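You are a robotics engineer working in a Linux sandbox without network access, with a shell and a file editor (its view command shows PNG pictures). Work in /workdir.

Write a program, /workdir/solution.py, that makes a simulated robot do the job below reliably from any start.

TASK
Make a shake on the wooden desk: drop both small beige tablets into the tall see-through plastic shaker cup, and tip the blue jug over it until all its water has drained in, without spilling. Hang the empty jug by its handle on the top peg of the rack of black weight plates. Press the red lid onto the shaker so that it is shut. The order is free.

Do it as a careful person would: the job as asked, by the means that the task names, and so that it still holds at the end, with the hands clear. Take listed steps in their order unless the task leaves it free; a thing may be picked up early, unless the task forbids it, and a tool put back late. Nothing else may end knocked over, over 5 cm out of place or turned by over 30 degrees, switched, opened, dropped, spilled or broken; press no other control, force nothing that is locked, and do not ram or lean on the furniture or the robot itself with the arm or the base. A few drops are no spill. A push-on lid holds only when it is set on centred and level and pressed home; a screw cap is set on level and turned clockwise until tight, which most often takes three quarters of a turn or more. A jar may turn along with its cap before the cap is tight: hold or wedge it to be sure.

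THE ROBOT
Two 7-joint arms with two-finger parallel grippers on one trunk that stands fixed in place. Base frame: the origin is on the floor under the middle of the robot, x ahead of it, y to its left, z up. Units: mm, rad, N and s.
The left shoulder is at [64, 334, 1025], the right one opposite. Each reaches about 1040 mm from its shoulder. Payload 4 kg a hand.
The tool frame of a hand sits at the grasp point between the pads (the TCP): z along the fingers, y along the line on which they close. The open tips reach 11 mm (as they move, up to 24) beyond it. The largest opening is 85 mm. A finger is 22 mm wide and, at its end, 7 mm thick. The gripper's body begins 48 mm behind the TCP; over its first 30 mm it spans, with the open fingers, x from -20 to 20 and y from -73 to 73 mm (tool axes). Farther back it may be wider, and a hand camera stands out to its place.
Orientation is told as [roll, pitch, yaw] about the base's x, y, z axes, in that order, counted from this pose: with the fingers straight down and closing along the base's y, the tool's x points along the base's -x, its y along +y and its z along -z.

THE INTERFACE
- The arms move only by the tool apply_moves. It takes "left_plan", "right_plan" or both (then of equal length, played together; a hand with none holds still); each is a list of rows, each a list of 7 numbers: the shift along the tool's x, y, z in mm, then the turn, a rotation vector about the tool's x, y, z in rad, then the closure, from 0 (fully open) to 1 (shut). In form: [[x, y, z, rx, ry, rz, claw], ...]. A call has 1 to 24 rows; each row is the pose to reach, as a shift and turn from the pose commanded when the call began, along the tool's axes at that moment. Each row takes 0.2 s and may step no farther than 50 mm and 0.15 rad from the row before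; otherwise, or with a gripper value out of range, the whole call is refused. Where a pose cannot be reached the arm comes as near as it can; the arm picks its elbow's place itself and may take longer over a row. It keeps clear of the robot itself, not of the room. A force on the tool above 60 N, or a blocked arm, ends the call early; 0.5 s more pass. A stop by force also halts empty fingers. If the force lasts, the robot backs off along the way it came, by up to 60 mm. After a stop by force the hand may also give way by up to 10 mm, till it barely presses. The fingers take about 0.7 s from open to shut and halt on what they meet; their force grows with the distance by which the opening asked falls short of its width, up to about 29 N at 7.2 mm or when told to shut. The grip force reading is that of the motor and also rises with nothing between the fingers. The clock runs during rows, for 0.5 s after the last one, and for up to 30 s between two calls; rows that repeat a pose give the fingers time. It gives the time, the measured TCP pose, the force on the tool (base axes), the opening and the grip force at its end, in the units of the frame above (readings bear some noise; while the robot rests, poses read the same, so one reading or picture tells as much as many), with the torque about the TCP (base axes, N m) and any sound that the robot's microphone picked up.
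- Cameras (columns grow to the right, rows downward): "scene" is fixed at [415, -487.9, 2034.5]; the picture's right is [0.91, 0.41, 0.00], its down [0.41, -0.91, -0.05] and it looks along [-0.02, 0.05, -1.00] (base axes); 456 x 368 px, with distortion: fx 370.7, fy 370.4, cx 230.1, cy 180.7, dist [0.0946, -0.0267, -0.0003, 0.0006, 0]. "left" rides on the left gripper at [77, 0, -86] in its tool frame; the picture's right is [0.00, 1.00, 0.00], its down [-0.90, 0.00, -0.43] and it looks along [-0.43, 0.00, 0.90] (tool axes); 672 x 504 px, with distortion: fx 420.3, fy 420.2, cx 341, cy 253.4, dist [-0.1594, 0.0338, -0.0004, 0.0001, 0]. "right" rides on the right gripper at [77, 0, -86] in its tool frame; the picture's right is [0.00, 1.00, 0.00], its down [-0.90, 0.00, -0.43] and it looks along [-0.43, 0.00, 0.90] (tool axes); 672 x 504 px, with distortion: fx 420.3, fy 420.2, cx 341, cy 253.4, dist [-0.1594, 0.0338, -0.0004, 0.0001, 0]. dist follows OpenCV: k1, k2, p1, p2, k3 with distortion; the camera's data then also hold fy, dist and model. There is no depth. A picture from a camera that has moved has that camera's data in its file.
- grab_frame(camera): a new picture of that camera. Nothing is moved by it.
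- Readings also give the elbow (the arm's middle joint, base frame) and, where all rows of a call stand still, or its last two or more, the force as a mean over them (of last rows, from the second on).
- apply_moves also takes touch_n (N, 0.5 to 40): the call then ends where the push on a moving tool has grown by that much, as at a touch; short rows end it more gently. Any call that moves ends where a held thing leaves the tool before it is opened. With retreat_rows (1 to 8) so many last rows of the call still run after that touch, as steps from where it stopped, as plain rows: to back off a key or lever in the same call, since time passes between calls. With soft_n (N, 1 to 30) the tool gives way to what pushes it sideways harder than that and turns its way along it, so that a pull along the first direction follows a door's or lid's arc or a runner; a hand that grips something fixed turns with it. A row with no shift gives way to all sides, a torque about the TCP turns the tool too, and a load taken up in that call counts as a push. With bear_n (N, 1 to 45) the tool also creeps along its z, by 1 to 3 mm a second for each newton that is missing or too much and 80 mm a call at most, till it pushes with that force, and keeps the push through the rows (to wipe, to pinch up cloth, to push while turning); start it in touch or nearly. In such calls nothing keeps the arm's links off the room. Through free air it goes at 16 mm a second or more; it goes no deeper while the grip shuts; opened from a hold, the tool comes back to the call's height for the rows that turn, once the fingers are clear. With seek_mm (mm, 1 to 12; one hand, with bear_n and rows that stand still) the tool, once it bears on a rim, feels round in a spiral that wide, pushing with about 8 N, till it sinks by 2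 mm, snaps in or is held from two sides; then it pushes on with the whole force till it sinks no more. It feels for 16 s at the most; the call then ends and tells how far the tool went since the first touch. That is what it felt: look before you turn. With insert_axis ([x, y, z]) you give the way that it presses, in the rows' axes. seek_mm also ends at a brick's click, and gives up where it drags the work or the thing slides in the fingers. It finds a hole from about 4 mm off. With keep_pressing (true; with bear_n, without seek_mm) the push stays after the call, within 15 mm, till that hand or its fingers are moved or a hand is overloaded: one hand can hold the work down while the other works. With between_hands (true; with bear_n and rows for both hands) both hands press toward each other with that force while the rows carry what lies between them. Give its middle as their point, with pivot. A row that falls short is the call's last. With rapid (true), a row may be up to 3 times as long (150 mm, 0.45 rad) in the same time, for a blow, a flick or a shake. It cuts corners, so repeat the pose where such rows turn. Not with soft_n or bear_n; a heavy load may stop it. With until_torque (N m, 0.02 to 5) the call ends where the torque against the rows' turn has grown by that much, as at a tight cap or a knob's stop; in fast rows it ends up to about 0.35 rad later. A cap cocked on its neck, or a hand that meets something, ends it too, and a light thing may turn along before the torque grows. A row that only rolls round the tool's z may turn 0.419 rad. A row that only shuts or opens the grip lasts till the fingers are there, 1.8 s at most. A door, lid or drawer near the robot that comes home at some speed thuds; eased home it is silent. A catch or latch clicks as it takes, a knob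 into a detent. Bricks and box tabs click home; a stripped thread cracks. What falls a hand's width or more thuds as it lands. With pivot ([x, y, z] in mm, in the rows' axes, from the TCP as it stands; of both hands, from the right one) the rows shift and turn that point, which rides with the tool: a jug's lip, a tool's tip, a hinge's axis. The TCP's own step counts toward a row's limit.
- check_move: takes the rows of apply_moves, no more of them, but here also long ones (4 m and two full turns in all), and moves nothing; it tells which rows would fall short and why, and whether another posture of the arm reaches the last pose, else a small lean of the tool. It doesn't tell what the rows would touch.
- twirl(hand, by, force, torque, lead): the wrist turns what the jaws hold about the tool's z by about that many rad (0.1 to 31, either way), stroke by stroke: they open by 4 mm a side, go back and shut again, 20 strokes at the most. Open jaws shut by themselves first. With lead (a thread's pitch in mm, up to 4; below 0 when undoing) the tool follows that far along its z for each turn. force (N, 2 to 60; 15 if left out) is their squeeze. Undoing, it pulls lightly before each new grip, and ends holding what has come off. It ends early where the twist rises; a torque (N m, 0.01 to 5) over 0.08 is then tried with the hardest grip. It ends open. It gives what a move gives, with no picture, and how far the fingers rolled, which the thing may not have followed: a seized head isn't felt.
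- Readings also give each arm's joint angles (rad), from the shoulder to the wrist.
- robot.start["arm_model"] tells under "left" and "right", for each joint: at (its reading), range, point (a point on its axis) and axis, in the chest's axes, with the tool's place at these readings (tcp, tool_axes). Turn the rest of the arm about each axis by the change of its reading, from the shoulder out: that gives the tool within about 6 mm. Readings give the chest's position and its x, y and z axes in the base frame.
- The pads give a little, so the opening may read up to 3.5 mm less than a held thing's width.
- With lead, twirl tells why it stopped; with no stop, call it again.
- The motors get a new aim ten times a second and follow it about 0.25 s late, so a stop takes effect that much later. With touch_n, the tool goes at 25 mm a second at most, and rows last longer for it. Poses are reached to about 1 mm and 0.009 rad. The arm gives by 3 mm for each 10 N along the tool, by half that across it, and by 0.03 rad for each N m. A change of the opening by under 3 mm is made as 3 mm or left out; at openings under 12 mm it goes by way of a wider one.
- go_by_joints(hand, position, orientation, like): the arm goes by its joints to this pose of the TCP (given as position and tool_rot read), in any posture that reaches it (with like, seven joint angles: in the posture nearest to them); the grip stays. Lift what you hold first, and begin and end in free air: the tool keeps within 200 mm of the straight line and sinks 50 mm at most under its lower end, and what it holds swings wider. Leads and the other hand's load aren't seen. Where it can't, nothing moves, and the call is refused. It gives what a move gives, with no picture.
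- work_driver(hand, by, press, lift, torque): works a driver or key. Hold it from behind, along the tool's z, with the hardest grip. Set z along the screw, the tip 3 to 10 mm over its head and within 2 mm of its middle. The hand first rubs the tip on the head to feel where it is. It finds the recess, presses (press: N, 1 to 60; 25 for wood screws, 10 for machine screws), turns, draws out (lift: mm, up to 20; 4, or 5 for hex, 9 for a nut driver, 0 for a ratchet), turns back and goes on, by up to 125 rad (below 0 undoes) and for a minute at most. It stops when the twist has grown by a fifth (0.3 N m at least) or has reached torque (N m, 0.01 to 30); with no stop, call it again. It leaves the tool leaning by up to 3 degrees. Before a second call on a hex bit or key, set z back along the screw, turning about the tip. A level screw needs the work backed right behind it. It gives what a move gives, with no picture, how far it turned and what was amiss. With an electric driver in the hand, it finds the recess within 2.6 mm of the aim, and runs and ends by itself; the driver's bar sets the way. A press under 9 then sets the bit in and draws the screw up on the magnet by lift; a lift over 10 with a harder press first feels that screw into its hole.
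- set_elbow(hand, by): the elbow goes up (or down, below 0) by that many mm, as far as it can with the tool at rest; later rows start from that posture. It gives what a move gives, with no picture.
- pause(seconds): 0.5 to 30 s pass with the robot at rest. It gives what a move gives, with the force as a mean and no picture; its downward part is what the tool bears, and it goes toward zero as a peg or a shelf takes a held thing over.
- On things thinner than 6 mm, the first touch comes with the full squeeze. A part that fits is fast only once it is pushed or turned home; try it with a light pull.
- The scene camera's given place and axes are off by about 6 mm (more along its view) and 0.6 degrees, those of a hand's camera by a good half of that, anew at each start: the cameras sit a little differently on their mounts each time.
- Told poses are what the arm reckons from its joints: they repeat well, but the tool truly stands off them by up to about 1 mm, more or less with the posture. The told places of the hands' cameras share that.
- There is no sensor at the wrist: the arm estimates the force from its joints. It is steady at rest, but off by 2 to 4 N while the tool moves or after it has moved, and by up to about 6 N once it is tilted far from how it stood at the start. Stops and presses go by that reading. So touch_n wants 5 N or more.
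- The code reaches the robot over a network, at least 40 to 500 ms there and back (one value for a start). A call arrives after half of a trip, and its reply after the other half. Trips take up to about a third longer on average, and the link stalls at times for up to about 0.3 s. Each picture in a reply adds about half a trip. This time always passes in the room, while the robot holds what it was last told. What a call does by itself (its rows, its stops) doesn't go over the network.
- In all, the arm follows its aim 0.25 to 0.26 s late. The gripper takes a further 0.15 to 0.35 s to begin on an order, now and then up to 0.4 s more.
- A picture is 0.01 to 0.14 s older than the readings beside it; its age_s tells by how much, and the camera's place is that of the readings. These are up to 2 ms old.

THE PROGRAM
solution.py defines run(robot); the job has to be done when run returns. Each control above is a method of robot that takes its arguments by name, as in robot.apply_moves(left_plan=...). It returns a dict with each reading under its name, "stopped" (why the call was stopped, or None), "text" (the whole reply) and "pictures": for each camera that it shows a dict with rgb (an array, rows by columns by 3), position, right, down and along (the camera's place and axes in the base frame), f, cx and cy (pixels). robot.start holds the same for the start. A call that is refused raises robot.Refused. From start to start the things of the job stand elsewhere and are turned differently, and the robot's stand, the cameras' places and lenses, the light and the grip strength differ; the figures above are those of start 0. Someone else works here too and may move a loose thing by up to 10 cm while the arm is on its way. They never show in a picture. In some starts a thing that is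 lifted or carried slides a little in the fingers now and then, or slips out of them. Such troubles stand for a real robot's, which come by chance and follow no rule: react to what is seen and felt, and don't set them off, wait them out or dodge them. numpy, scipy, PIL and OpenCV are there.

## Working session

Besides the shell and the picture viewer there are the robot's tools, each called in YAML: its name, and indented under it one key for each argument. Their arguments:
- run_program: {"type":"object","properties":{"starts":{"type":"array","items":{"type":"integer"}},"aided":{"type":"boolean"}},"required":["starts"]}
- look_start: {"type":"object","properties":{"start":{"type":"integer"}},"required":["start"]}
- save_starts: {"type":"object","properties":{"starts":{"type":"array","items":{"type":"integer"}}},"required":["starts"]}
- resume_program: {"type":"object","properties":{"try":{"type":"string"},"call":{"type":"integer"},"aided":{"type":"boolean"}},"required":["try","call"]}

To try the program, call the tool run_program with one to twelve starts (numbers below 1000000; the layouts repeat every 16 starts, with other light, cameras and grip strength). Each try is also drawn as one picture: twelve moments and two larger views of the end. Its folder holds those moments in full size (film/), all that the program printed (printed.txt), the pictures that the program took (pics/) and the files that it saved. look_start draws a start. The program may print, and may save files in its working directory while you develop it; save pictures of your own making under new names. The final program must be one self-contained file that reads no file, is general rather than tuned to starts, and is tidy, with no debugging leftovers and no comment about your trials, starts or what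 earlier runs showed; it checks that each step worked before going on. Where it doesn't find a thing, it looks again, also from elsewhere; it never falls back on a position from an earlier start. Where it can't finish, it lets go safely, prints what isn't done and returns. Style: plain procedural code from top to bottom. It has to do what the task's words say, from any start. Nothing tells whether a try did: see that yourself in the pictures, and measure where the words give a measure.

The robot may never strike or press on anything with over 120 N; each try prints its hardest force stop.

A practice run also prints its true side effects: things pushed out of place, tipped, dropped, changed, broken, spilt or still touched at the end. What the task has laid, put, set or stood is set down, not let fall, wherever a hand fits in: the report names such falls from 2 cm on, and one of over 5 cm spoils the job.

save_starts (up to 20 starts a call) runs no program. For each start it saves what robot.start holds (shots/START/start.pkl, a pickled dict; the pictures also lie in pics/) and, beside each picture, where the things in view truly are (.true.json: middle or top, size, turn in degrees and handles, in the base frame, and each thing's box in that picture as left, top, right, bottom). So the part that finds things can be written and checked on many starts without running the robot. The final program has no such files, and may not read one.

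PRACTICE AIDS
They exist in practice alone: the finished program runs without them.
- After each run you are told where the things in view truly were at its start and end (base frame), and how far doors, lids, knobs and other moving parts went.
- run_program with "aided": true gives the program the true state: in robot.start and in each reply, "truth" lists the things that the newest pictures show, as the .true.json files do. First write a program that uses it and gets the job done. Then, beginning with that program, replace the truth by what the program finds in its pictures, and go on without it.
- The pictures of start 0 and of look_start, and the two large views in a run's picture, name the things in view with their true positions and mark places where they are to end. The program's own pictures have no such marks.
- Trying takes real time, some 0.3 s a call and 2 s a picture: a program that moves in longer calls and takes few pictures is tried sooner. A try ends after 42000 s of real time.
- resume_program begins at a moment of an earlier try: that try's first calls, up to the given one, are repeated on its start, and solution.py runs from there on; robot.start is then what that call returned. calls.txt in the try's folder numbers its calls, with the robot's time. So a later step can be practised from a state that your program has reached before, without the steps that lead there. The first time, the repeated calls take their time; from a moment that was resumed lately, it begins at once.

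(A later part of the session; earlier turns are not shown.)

View /workdir/runs/014_start2/film.png

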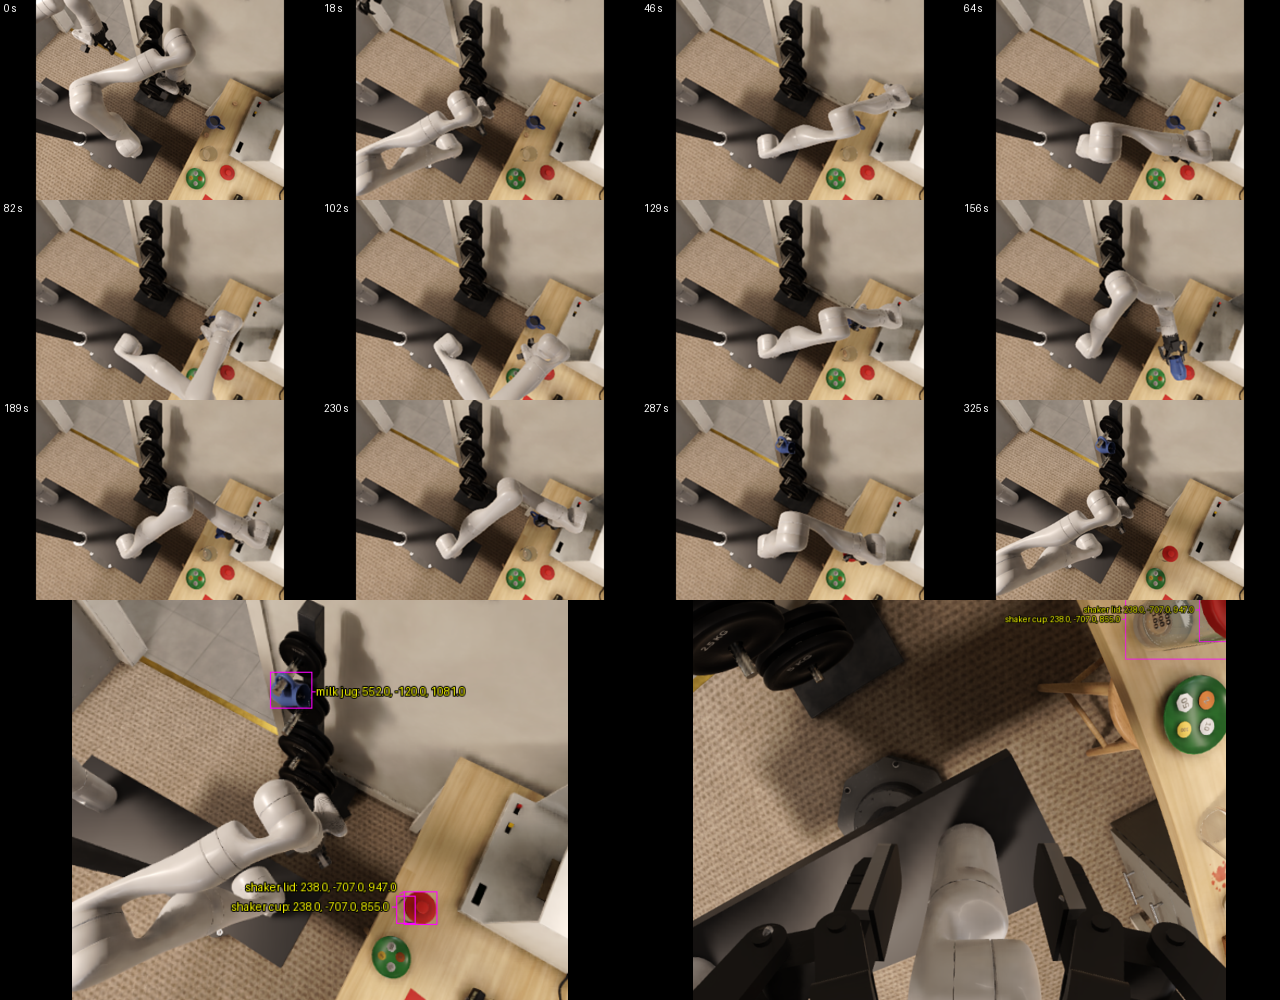

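```bash
cd /workdir; grep -v "apply r\|apply l" runs/014_start13/printed.txt | cut -c1-200 | head -330 | awk '!/^#[0-9]+ look [a-z]+ [0-9.]+ \[[^]]*\] $/'
```

```text
===== survey [] t=0
  begin left 0/180 cost 1.2
      fit plates 0.86 [9.1 0.2 0. ] [0. 0. 0.]
  begin left 0/180 cost 0.4
  begin left 0/180 cost 0.1
      fit plates 0.80 [-0.1 -1.9  0. ] [ 0.  0. -0.]
    seen: jug [-313.1  -84.9] err[-2.3  1.1  0.3] moved-1.0 | tablet 1 [-61.2 -78.8] err[-4.6  0. ] moved-1.0 | tablet 2 [-410.4  -25.1] err[-1.9  1.6] moved-1.0   scores [0.64, 0.82, 0.0]
    seen: cup [-516.4  -80.1] err[-2.1  1.8] moved-1.0 | jug [-312.1  -86.2] err[-0.7  0.7 -0.2] moved1.7 | lid [-557.7 -217.8] err[-3.1  3.1] moved-1.0 | tablet 2 [-411.3  -25.2] err[-2.4  0.9] moved
===== drop_tablet ['tablet 1'] t=23
  -- take ['tablet 1'] t=23
  begin left 135/60 cost 4.0
    seen: tablet 1 [-58.8 -81.1] err[-1.2  0.1] moved3.3   scores [0.0, 0.0, 0.0]
      fit tablet 0.55 [-0.9  0.6 -0.8] [ 0.   0.  -0.1]
      fit tablet 0.21 [-1.  -0.  -0.4] [ 0.  0. -0.]
    seen: tablet 1 [-58.9 -82.3] err[-0.5 -0.8] moved1.1   scores [0.0, 0.0, 0.0]
  -- withdraw ['left'] t=46
  begin left 105/60 cost 4.2
    seen: tablet 1 [-60. -80.] err[-2.8  0.1] moved2.5   scores [0.0, 0.0, 0.0]
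      fit tablet 0.41 [ 1.3  0.7 -0.4] [ 0.  0. -0.]
      fit tablet 0.36 [ 0.7 -0.1 -0.1] [0. 0. 0.]
  brought the shaker cost 2.3 160
    seen: jug [-313.2  -86.8] err[-1.  -0.4 -0. ] moved1.2 | lid [-558.9 -220.3] err[-2.3  0.6] moved2.7   scores [0.79, 0.62, 0.72]
  -- withdraw ['left'] t=80
    seen: cup [-516.4  -80.1] err[-2.1  1.8] moved0.0 | jug [-312.2  -86.3] err[-0.7  0.6 -0.2] moved1.1 | lid [-559.5 -219.8] err[-3.   0.4] moved0.8   scores [0.97, 0.68, 0.85]
  brought the shaker cost 2.1 160
    seen: jug [-313.2  -86.7] err[-1.1 -0.3 -0.1] moved1.0 | lid [-558.8 -220. ] err[-2.4  0.8] moved0.7   scores [0.81, 0.61, 0.83]
  -- withdraw ['left'] t=88
    seen: jug [-312.2  -86.2] err[-0.8  0.5 -0.5] moved1.0 | lid [-559.2 -220. ] err[-2.7  0.5] moved0.4   scores [0.76, 0.72, 0.79]
tablet 1: the shaker is not where it was
===== recover [] t=93
  brought set the tablet 1 down cost 5.9 145
  -- set_down ['left'] t=99
    seen: tablet 1 [-161.   -56.4] err[-3.1  0.5] moved1.7   scores [0.57, 0.0, 0.0]
  -- withdraw ['left'] t=112
===== drop_tablet ['tablet 1'] t=117
  -- take ['tablet 1'] t=117
  begin left 0/180 cost 0.3
    seen: cup [-516.3  -80.2] err[-2.   1.8] moved-1.0 | jug [-311.9  -86.5] err[-0.4  0.7 -0.1] moved0.4 | lid [-557.8 -218.3] err[-2.9  2.7] moved2.1 | tablet 1 [-159.1  -56.2] err[-1.9  1.9] moved1
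  begin left 105/45 cost 3.1
    seen: tablet 1 [-161.2  -58.6] err[-1.7 -1.2] moved3.2   scores [0.0, 0.0, 0.0]
      fit tablet 0.44 [ 0.5  1.4 -0.4] [ 0.  0. -0.]
      fit tablet 0.46 [ 0.8  0.4 -0.6] [ 0.  0. -0.]
  brought the shaker cost 2.0 130
    seen: cup [-516.3  -80.2] err[-2.   1.8] moved0.0 | lid [-558.1 -220.2] err[-1.7  1.2] moved1.9   scores [0.97, 0.0, 0.75]
    seen: cup [-516.   -81.3] err[-1.   1.2] moved1.2 | lid [-557.9 -220.1] err[-1.7  1.4] moved0.2   scores [1.59, 0.0, 0.79]
===== drop_tablet ['tablet 2'] t=152
  -- take ['tablet 2'] t=152
  begin left 90/30 cost 2.7
    seen: cup [-516.   -81.3] err[-1.   1.2] moved0.0 | tablet 2 [-411.2  -27.4] err[-0.8 -0.6] moved2.0   scores [0.97, 0.0, 0.0]
      fit tablet 0.38 [ 1.   0.1 -0.3] [ 0.  0. -0.]
      fit tablet 0.28 [ 0.3 -0.1 -0.4] [ 0.  0. -0.]
    seen: cup [-516.   -81.3] err[-1.   1.2] moved0.0 | tablet 2 [-411.2  -27.4] err[-0.8 -0.6] moved0.1   scores [0.97, 0.0, 0.0]
  -- withdraw ['left'] t=171
  begin left 105/30 cost 2.9
    seen: cup [-516.   -81.3] err[-1.   1.2] moved0.0 | tablet 2 [-411.4  -26.5] err[-1.6 -0.1] moved0.9   scores [0.97, 0.0, 0.0]
      fit tablet 0.31 [ 0.1  0.2 -0.2] [ 0.  0. -0.]
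      fit tablet 0.42 [ 0.9 -0.  -0.3] [0. 0. 0.]
  brought the shaker cost 2.2 145
    seen: jug [-312.6  -86.8] err[-0.7 -0.1 -0.2] moved0.8 | lid [-558.5 -220.1] err[-2.1  0.9] moved0.6   scores [0.8, 0.65, 0.83]
  -- withdraw ['left'] t=197
    seen: jug [-311.5  -86.4] err[-0.1  1.  -0.2] moved1.2 | lid [-558.5 -219.2] err[-2.7  1.6] moved0.9   scores [0.73, 0.65, 0.77]
tablet 2: the shaker is not where it was
===== recover [] t=202
  brought set the tablet 2 down cost 4.2 0
  -- set_down ['left'] t=207
    seen: cup [-516.   -81.3] err[-1.   1.2] moved0.0 | tablet 2 [-412.5  -27.6] err[-1.6 -0.7] moved1.6   scores [0.97, 0.0, 0.0]
  -- withdraw ['left'] t=220
===== drop_tablet ['tablet 2'] t=225
  -- take ['tablet 2'] t=225
  begin left 0/180 cost 0.1
    seen: cup [-516.6  -80.1] err[-2.3  1.7] moved-1.0 | jug [-312.4  -87. ] err[-0.4 -0.5 -1.7] moved1.0 | lid [-558.9 -219. ] err[-3.1  1.4] moved0.5 | tablet 2 [-413.6  -26.3] err[-3.2 -0.5] moved1
  begin left 105/30 cost 2.8
    seen: cup [-516.6  -80.1] err[-2.3  1.7] moved0.0 | tablet 2 [-412.5  -27.5] err[-1.7 -0.6] moved1.6   scores [0.97, 0.0, 0.0]
      fit tablet 0.31 [-0.2 -0.2 -0.1] [ 0.  0. -0.]
      fit tablet 0.50 [ 1.   0.5 -0.4] [ 0.  0. -0.]
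  brought the shaker cost 2.0 160
    seen: cup [-516.6  -80.1] err[-2.3  1.7] moved0.0 | jug [-313.6  -86.6] err[-1.4 -0.6 -0. ] moved1.3 | lid [-559.1 -219.9] err[-2.7  0.6] moved0.9   scores [0.97, 0.62, 0.79]
    seen: cup [-516.6  -81.3] err[-1.4  0.9] moved1.2 | jug [-313.2  -86.8] err[-1.  -0.4 -0.1] moved0.4 | lid [-558.9 -220. ] err[-2.4  0.7] moved0.2   scores [1.63, 0.6, 0.81]
===== pour [] t=256
  -- take ['jug'] t=256
  begin right 220/30 cost 5.8
    seen:    scores [0.45, 0.35, 0.0]
  -- withdraw ['right'] t=275
  begin right 0/180 cost 0.8
    seen: cup [-516.3  -83.8] err[ 0.5 -0.7] moved2.5 | lid [-559.5 -224.3] err[ 0.2 -2.8] moved4.3   scores [1.54, 0.0, 0.78]
  begin right 0/180 cost 0.6
    seen: jug [-313.5  -87.4] err[-0.9 -1.3 -0.7] moved-1.0   scores [0.43, 0.8, 0.0]
  begin right 220/30 cost 4.5
    seen: jug [-312.3  -87.7] err[ 0.2 -0.6 -0.5] moved1.3   scores [0.4, 0.77, 0.0]
      fit jug 0.82 [-0.2  0.5 -0.9] [ 0.  0. -0.]
      fit jug 0.72 [-0.1  0.7 -0.8] [ 0.   0.  -0.1]
#143 look right 0.56 [ 0.4 -2.   3.4] ('jug', [825.0, -151.0, 830.0], -5.0, 0)
    grip change [-12.1   0.1  18.9] [ 1.1 -2.1 -0.3] tilt 2.0 [0.23, 0.71, 0.68, 0.73, 0.24, 0.67]
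pour: the jug has slid in the fingers
===== recover [] t=304
  brought set the jug down cost 0.3 0
  -- set_down ['right'] t=307
#146 look right 0.56 [ 0.4 -2.   3.4] ('jug', [826.0, -151.0, 867.0], -6.0, 2)
    grip change [-0.   0.1  0.1] [ 0.2 -0.   0.2] tilt 0.2 [0.71]
#148 look right 0.56 [ 0.4 -2.   3.4] ('jug', [827.0, -150.0, 852.0], -6.0, 2)
    grip change [-0.   0.1  0.1] [ 0.2 -0.2  0.3] tilt 0.6 [0.75]
    seen: jug [-311.9  -90.5] err[ 0.5 -1.4 -0.7] moved2.9   scores [0.4, 0.84, 0.0]
  -- withdraw ['right'] t=321
===== pour [] t=326
  -- take ['jug'] t=326
  begin right 220/30 cost 2.5
    seen: jug [-311.5  -90.4] err[ 0.6 -1.  -0.7] moved0.4   scores [0.4, 0.78, 0.0]
      fit jug 0.81 [-0.3  0.3 -0.9] [ 0.   0.  -0.1]
      fit jug 0.72 [-0.7  0.2  1.1] [ 0.   0.  -0.3]
#164 look right 0.58 [ 0.7 -2.   1.5] ('jug', [827.0, -154.0, 831.0], -7.0, 1)
    grip change [-12.2   0.2  16.7] [-0.3 -2.5  0.6] tilt 2.6 [0.2, 0.64, 0.65, 0.65, 0.66, 0.67]
pour: the jug has slid in the fingers
===== recover [] t=345
  brought set the jug down cost 0.1 0
  -- set_down ['right'] t=348
#167 look right 0.58 [ 0.7 -2.   1.5] ('jug', [830.0, -151.0, 865.0], -6.0, 2)
    grip change [-0.1 -0.   0.2] [ 0.   0.1 -0. ] tilt 0.1 [0.72]
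#169 look right 0.58 [ 0.7 -2.   1.5] ('jug', [829.0, -151.0, 850.0], -6.0, 2)
    grip change [ 0.   0.  -0.1] [-0.1 -0.   0. ] tilt 0.1 [0.68]
    seen: jug [-310.3  -91.7] err[-0.5 -0.9 -0.4] moved1.8   scores [0.42, 0.79, 0.0]
  -- withdraw ['right'] t=362
===== pour [] t=367
  -- take ['jug'] t=367
  begin right 220/45 cost 3.9
    seen: jug [-310.5  -91.8] err[-0.6 -1.1 -0.3] moved0.2   scores [0.46, 0.82, 0.0]
      fit jug 0.74 [0.  0.3 1. ] [0.  0.  0.1]
      fit jug 0.79 [-0.2  0.5  0.7] [ 0.   0.  -0.1]
#185 look right 0.58 [ 0.7 -2.   1.5] ('jug', [830.0, -151.0, 849.0], -6.0, 0)
    grip change [ 0.7 -0.2  0.2] [-0.6  0.1 -0.1] tilt 0.4 [0.76]
  -- set_down ['right'] t=394
#189 look right 0.58 [ 0.7 -2.   1.5] ('jug', [749.0, -178.0, 864.0], -94.0, 0)
    grip change [ 0.1  0.  -0.2] [-0.   0.1 -0.3] tilt 0.4 [0.8]
#191 look right 0.58 [ 0.7 -2.   1.5] ('jug', [749.0, -178.0, 849.0], -95.0, 1)
    grip change [-0.1  0.   0. ] [-0.1 -0.1 -0.1] tilt 0.4 [0.84]
    seen: cup [-516.3  -83.8] err[ 0.5 -0.7] moved0.0 | jug [-359.6  -53.7] err[-2.2  0.7  0.1] moved1.3 | lid [-560.5 -218.6] err[-4.6  0.6] moved5.9   scores [0.97, 0.82, 0.74]
  -- take ['jug'] t=408
  begin right 340/30 cost 2.0
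    seen: jug [-356.1  -54. ] err[0.4 3.  0.1] moved3.5   scores [0.33, 0.56, 0.0]
      fit jug 0.77 [ 1.5 -0.7  4.6] [ 0.   0.  -0.2]
      fit jug 0.77 [ 1.4 -1.   4.6] [ 0.   0.  -0.1]
#208 look right 0.59 [ 4.3 -4.1 -0.9] ('jug', [750.0, -176.0, 850.0], -94.0, 0)
    grip change [ 1.1 -1.8 -3.8] [ 0.2 -0.6 -0.5] tilt 0.6 [0.62]
#211 look right 0.59 [ 4.3 -4.1 -0.9] ('jug', [661.0, -413.0, 987.0], -90.0, 0)
    seen: cup [-512.9  -79.8] err[0.2 4.5] moved5.3   scores [1.23, 0.0]
  -- tip ['right'] t=443
#212 look right 0.59 [ 4.3 -4.1 -0.9] ('jug', [661.0, -413.0, 987.0], -90.0, 0)
    grip change [ 0.4 -0.1 -0.4] [-0.1  0.1  0.2] tilt 0.3 [0.76]
    seen: cup [-512.9  -79.8] err[0.2 4.5] moved0.0   scores [1.22, 0.0]
#214 look right 0.59 [ 4.3 -4.1 -0.9] ('jug', [661.0, -385.0, 984.0], -90.0, 12)
    grip change [-0.1  0.   0. ] [ 0.  -0.2 -0.1] tilt 12.4 [0.65]
    seen: cup [-513.9  -80.2] err[-0.3  3.5] moved1.1 | lid [-556.9 -223.7] err[ 1.6 -0.5] moved6.3   scores [1.32, 0.84]
#216 look right 0.59 [ 4.3 -4.1 -0.9] ('jug', [660.0, -376.0, 979.0], -90.0, 24)
    grip change [-0.  -0.   0.1] [-0.1  0.3  0. ] tilt 24.7 [0.78]
    seen: cup [-514.5  -80.2] err[-0.7  3.1] moved0.6 | lid [-556.4 -223.1] err[1.5 0.3] moved0.8   scores [1.25, 0.74]
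#218 look right 0.59 [ 4.3 -4.1 -0.9] ('jug', [660.0, -378.0, 982.0], -92.0, 36)
    grip change [-0.7 -0.3  1.2] [-0.3 -0.5  1. ] tilt 38.3 [0.61]
#220 look right 0.59 [ 4.3 -4.1 -0.9] ('jug', [660.0, -377.0, 982.0], -90.0, 47)
    grip change [-0.1 -0.1  0.2] [-0.3  0.3  0.4] tilt 48.5 [0.64]
#222 look right 0.59 [ 4.3 -4.1 -0.9] ('jug', [661.0, -374.0, 982.0], -89.0, 58)
    grip change [ 0.   0.1 -0.2] [-0.  -0.4  0. ] tilt 60.4 [0.67]
#224 look right 0.59 [ 4.3 -4.1 -0.9] ('jug', [661.0, -365.0, 990.0], -88.0, 73)
    grip change [-0.2  0.1  0. ] [ 0.2  0.2 -0.2] tilt 74.8 [0.71]
#226 look right 0.59 [ 4.3 -4.1 -0.9] ('jug', [661.0, -346.0, 1006.0], 91.0, 93)
    grip change [-0.3  0.2  0.1] [0.3 0.1 0.2] tilt 94.7 [0.69]
#228 look right 0.59 [ 4.3 -4.1 -0.9] ('jug', [661.0, -326.0, 1016.0], 89.0, 108)
    grip change [ 0.3 -0.1 -0.3] [ 0.1 -0.2 -0. ] tilt 110.1 [0.64]
#231 look right 0.59 [ 4.3 -4.1 -0.9] ('jug', [661.0, -308.0, 1021.0], 90.0, 120)
    grip change [ 0.2 -0.1  0. ] [-0.2 -0.  -0.1] tilt 122.3 [0.61]
#234 look right 0.59 [ 4.3 -4.1 -0.9] ('jug', [661.0, -408.0, 997.0], -90.0, 2)
    grip change [ 0.   0.1 -0. ] [-0.   0.  -0.1] tilt 0.3 [0.69]
  brought set the jug down cost 4.5 56
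  -- set_down ['right'] t=499
#239 look right 0.59 [ 4.3 -4.1 -0.9] ('jug', [760.0, -129.0, 860.0], 165.0, 2)
    grip change [-0.1  0.1 -0. ] [-0.3 -0.2 -0.2] tilt 0.4 [0.66]
#241 look right 0.59 [ 4.3 -4.1 -0.9] ('jug', [760.0, -129.0, 845.0], 165.0, 3)
    grip change [-0.1  0.   0.2] [-0.1  0.4  0.1] tilt 0.6 [0.6, 0.6, 0.63, 0.69, 0.22, 0.58]
    seen:    scores [0.74, 0.43, 0.0]
===== hang [] t=512
  -- take ['jug'] t=512
  begin right 220/15 cost 3.6
    seen: jug [-320.4  -57.6] err[-0.   2.  -0.2] moved2.6   scores [0.48, 0.57, 0.0]
      fit jug 0.56 [0.6 0.4 0.9] [ 0.  0. -0.]
      fit jug 0.47 [0.6 1.  1.4] [0.  0.  0.2]
#256 look right 0.64 [ 0.4 -2.   1.8] ('jug', [762.0, -129.0, 850.0], 165.0, 0)
    grip change [ 1.4 -0.1 -1.2] [-0.5 -0.3  0. ] tilt 0.7 [0.56, 0.57, 0.54, 0.55, 0.57, 0.55]
#260 go_by_joints REFUSED it found no way there; nothing moved
#263 go_by_joints REFUSED it found no way there; nothing moved
  brought the peg cost 2.3 25
  -- thread ['right'] t=560
#270 look right 0.64 [ 0.4 -2.   1.8] ('jug', [380.0, 282.0, 1081.0], 131.0, 63)
    grip change [-0.5 -0.2  2. ] [-0.7 -0.3 -2.9] tilt 63.6 [0.37, 0.6, 0.14, 0.61, 0.05, 0.04]
      fit peg 0.59 [-0.9  0.4  0.9] [ 0.  0. -0.]
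#272 look right 0.64 [ 0.4 -2.   1.8] ('jug', [394.0, 295.0, 1084.0], 125.0, 63)
    grip change [ 0.1  0.  -0.1] [ 0.  0. -0.] tilt 64.1 [0.67]
      fit peg 0.53 [-1.3 -0.4  0.5] [ 0.  0. -0.]
      fit jug 0.56 [-1.5 -2.   0.3] [0.2 1.3 0.2]
===== close_shaker [] t=578
  -- take ['lid'] t=578
  begin right 300/0 cost 2.1
    seen: lid [-555.8 -222.4] err[1.4 1.2] moved0.9   scores [0.46, 0.8]
      fit lid 0.80 [-0.6  0.1  1.3] [ 0.   0.  -0.4]
      fit lid 0.78 [-1.   0.3  1.6] [0.  0.  0.4]
  -- press_lid ['right'] t=600
#290 look right 0.64 [ 0.4 -2.   1.8] ('lid', [728.0, -416.0, 876.0], 45.0, 0)
    grip change [ 1.1  0.1 -0.9] [-0.5 -0.7 -0. ] tilt 0.8 [0.82]
  brought the shaker cost 0.4 10
#294 look right 0.64 [ 0.4 -2.   1.8] ('lid', [621.0, -250.0, 1015.0], -169.0, 2)
    seen: cup [-517.4  -80.3] err[-2.7  1. ] moved2.9   scores [1.33]
#295 look right 0.64 [ 0.4 -2.   1.8] ('lid', [621.0, -250.0, 1015.0], -169.0, 2)
    grip change [-0.3 -0.1  8.3] [-0.2  1.9  0.1] tilt 2.3 [0.39, 0.81, 0.87, 0.82, 0.82, 0.08]
#297 look right 0.64 [ 0.4 -2.   1.8] ('lid', [656.0, -288.0, 974.0], -169.0, 1)
    grip change [ 0.1 -0.   0.2] [-0.  -0.3  0. ] tilt 0.3 [0.82]
      fit lid 0.85 [-0.1  0.2  3.3] [ 0.  0. -0.]
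END ['hang', 'lid', 'pour', 'tablet 1', 'tablet 2'] t=647 calls 309 pics 95 cpu 58
```

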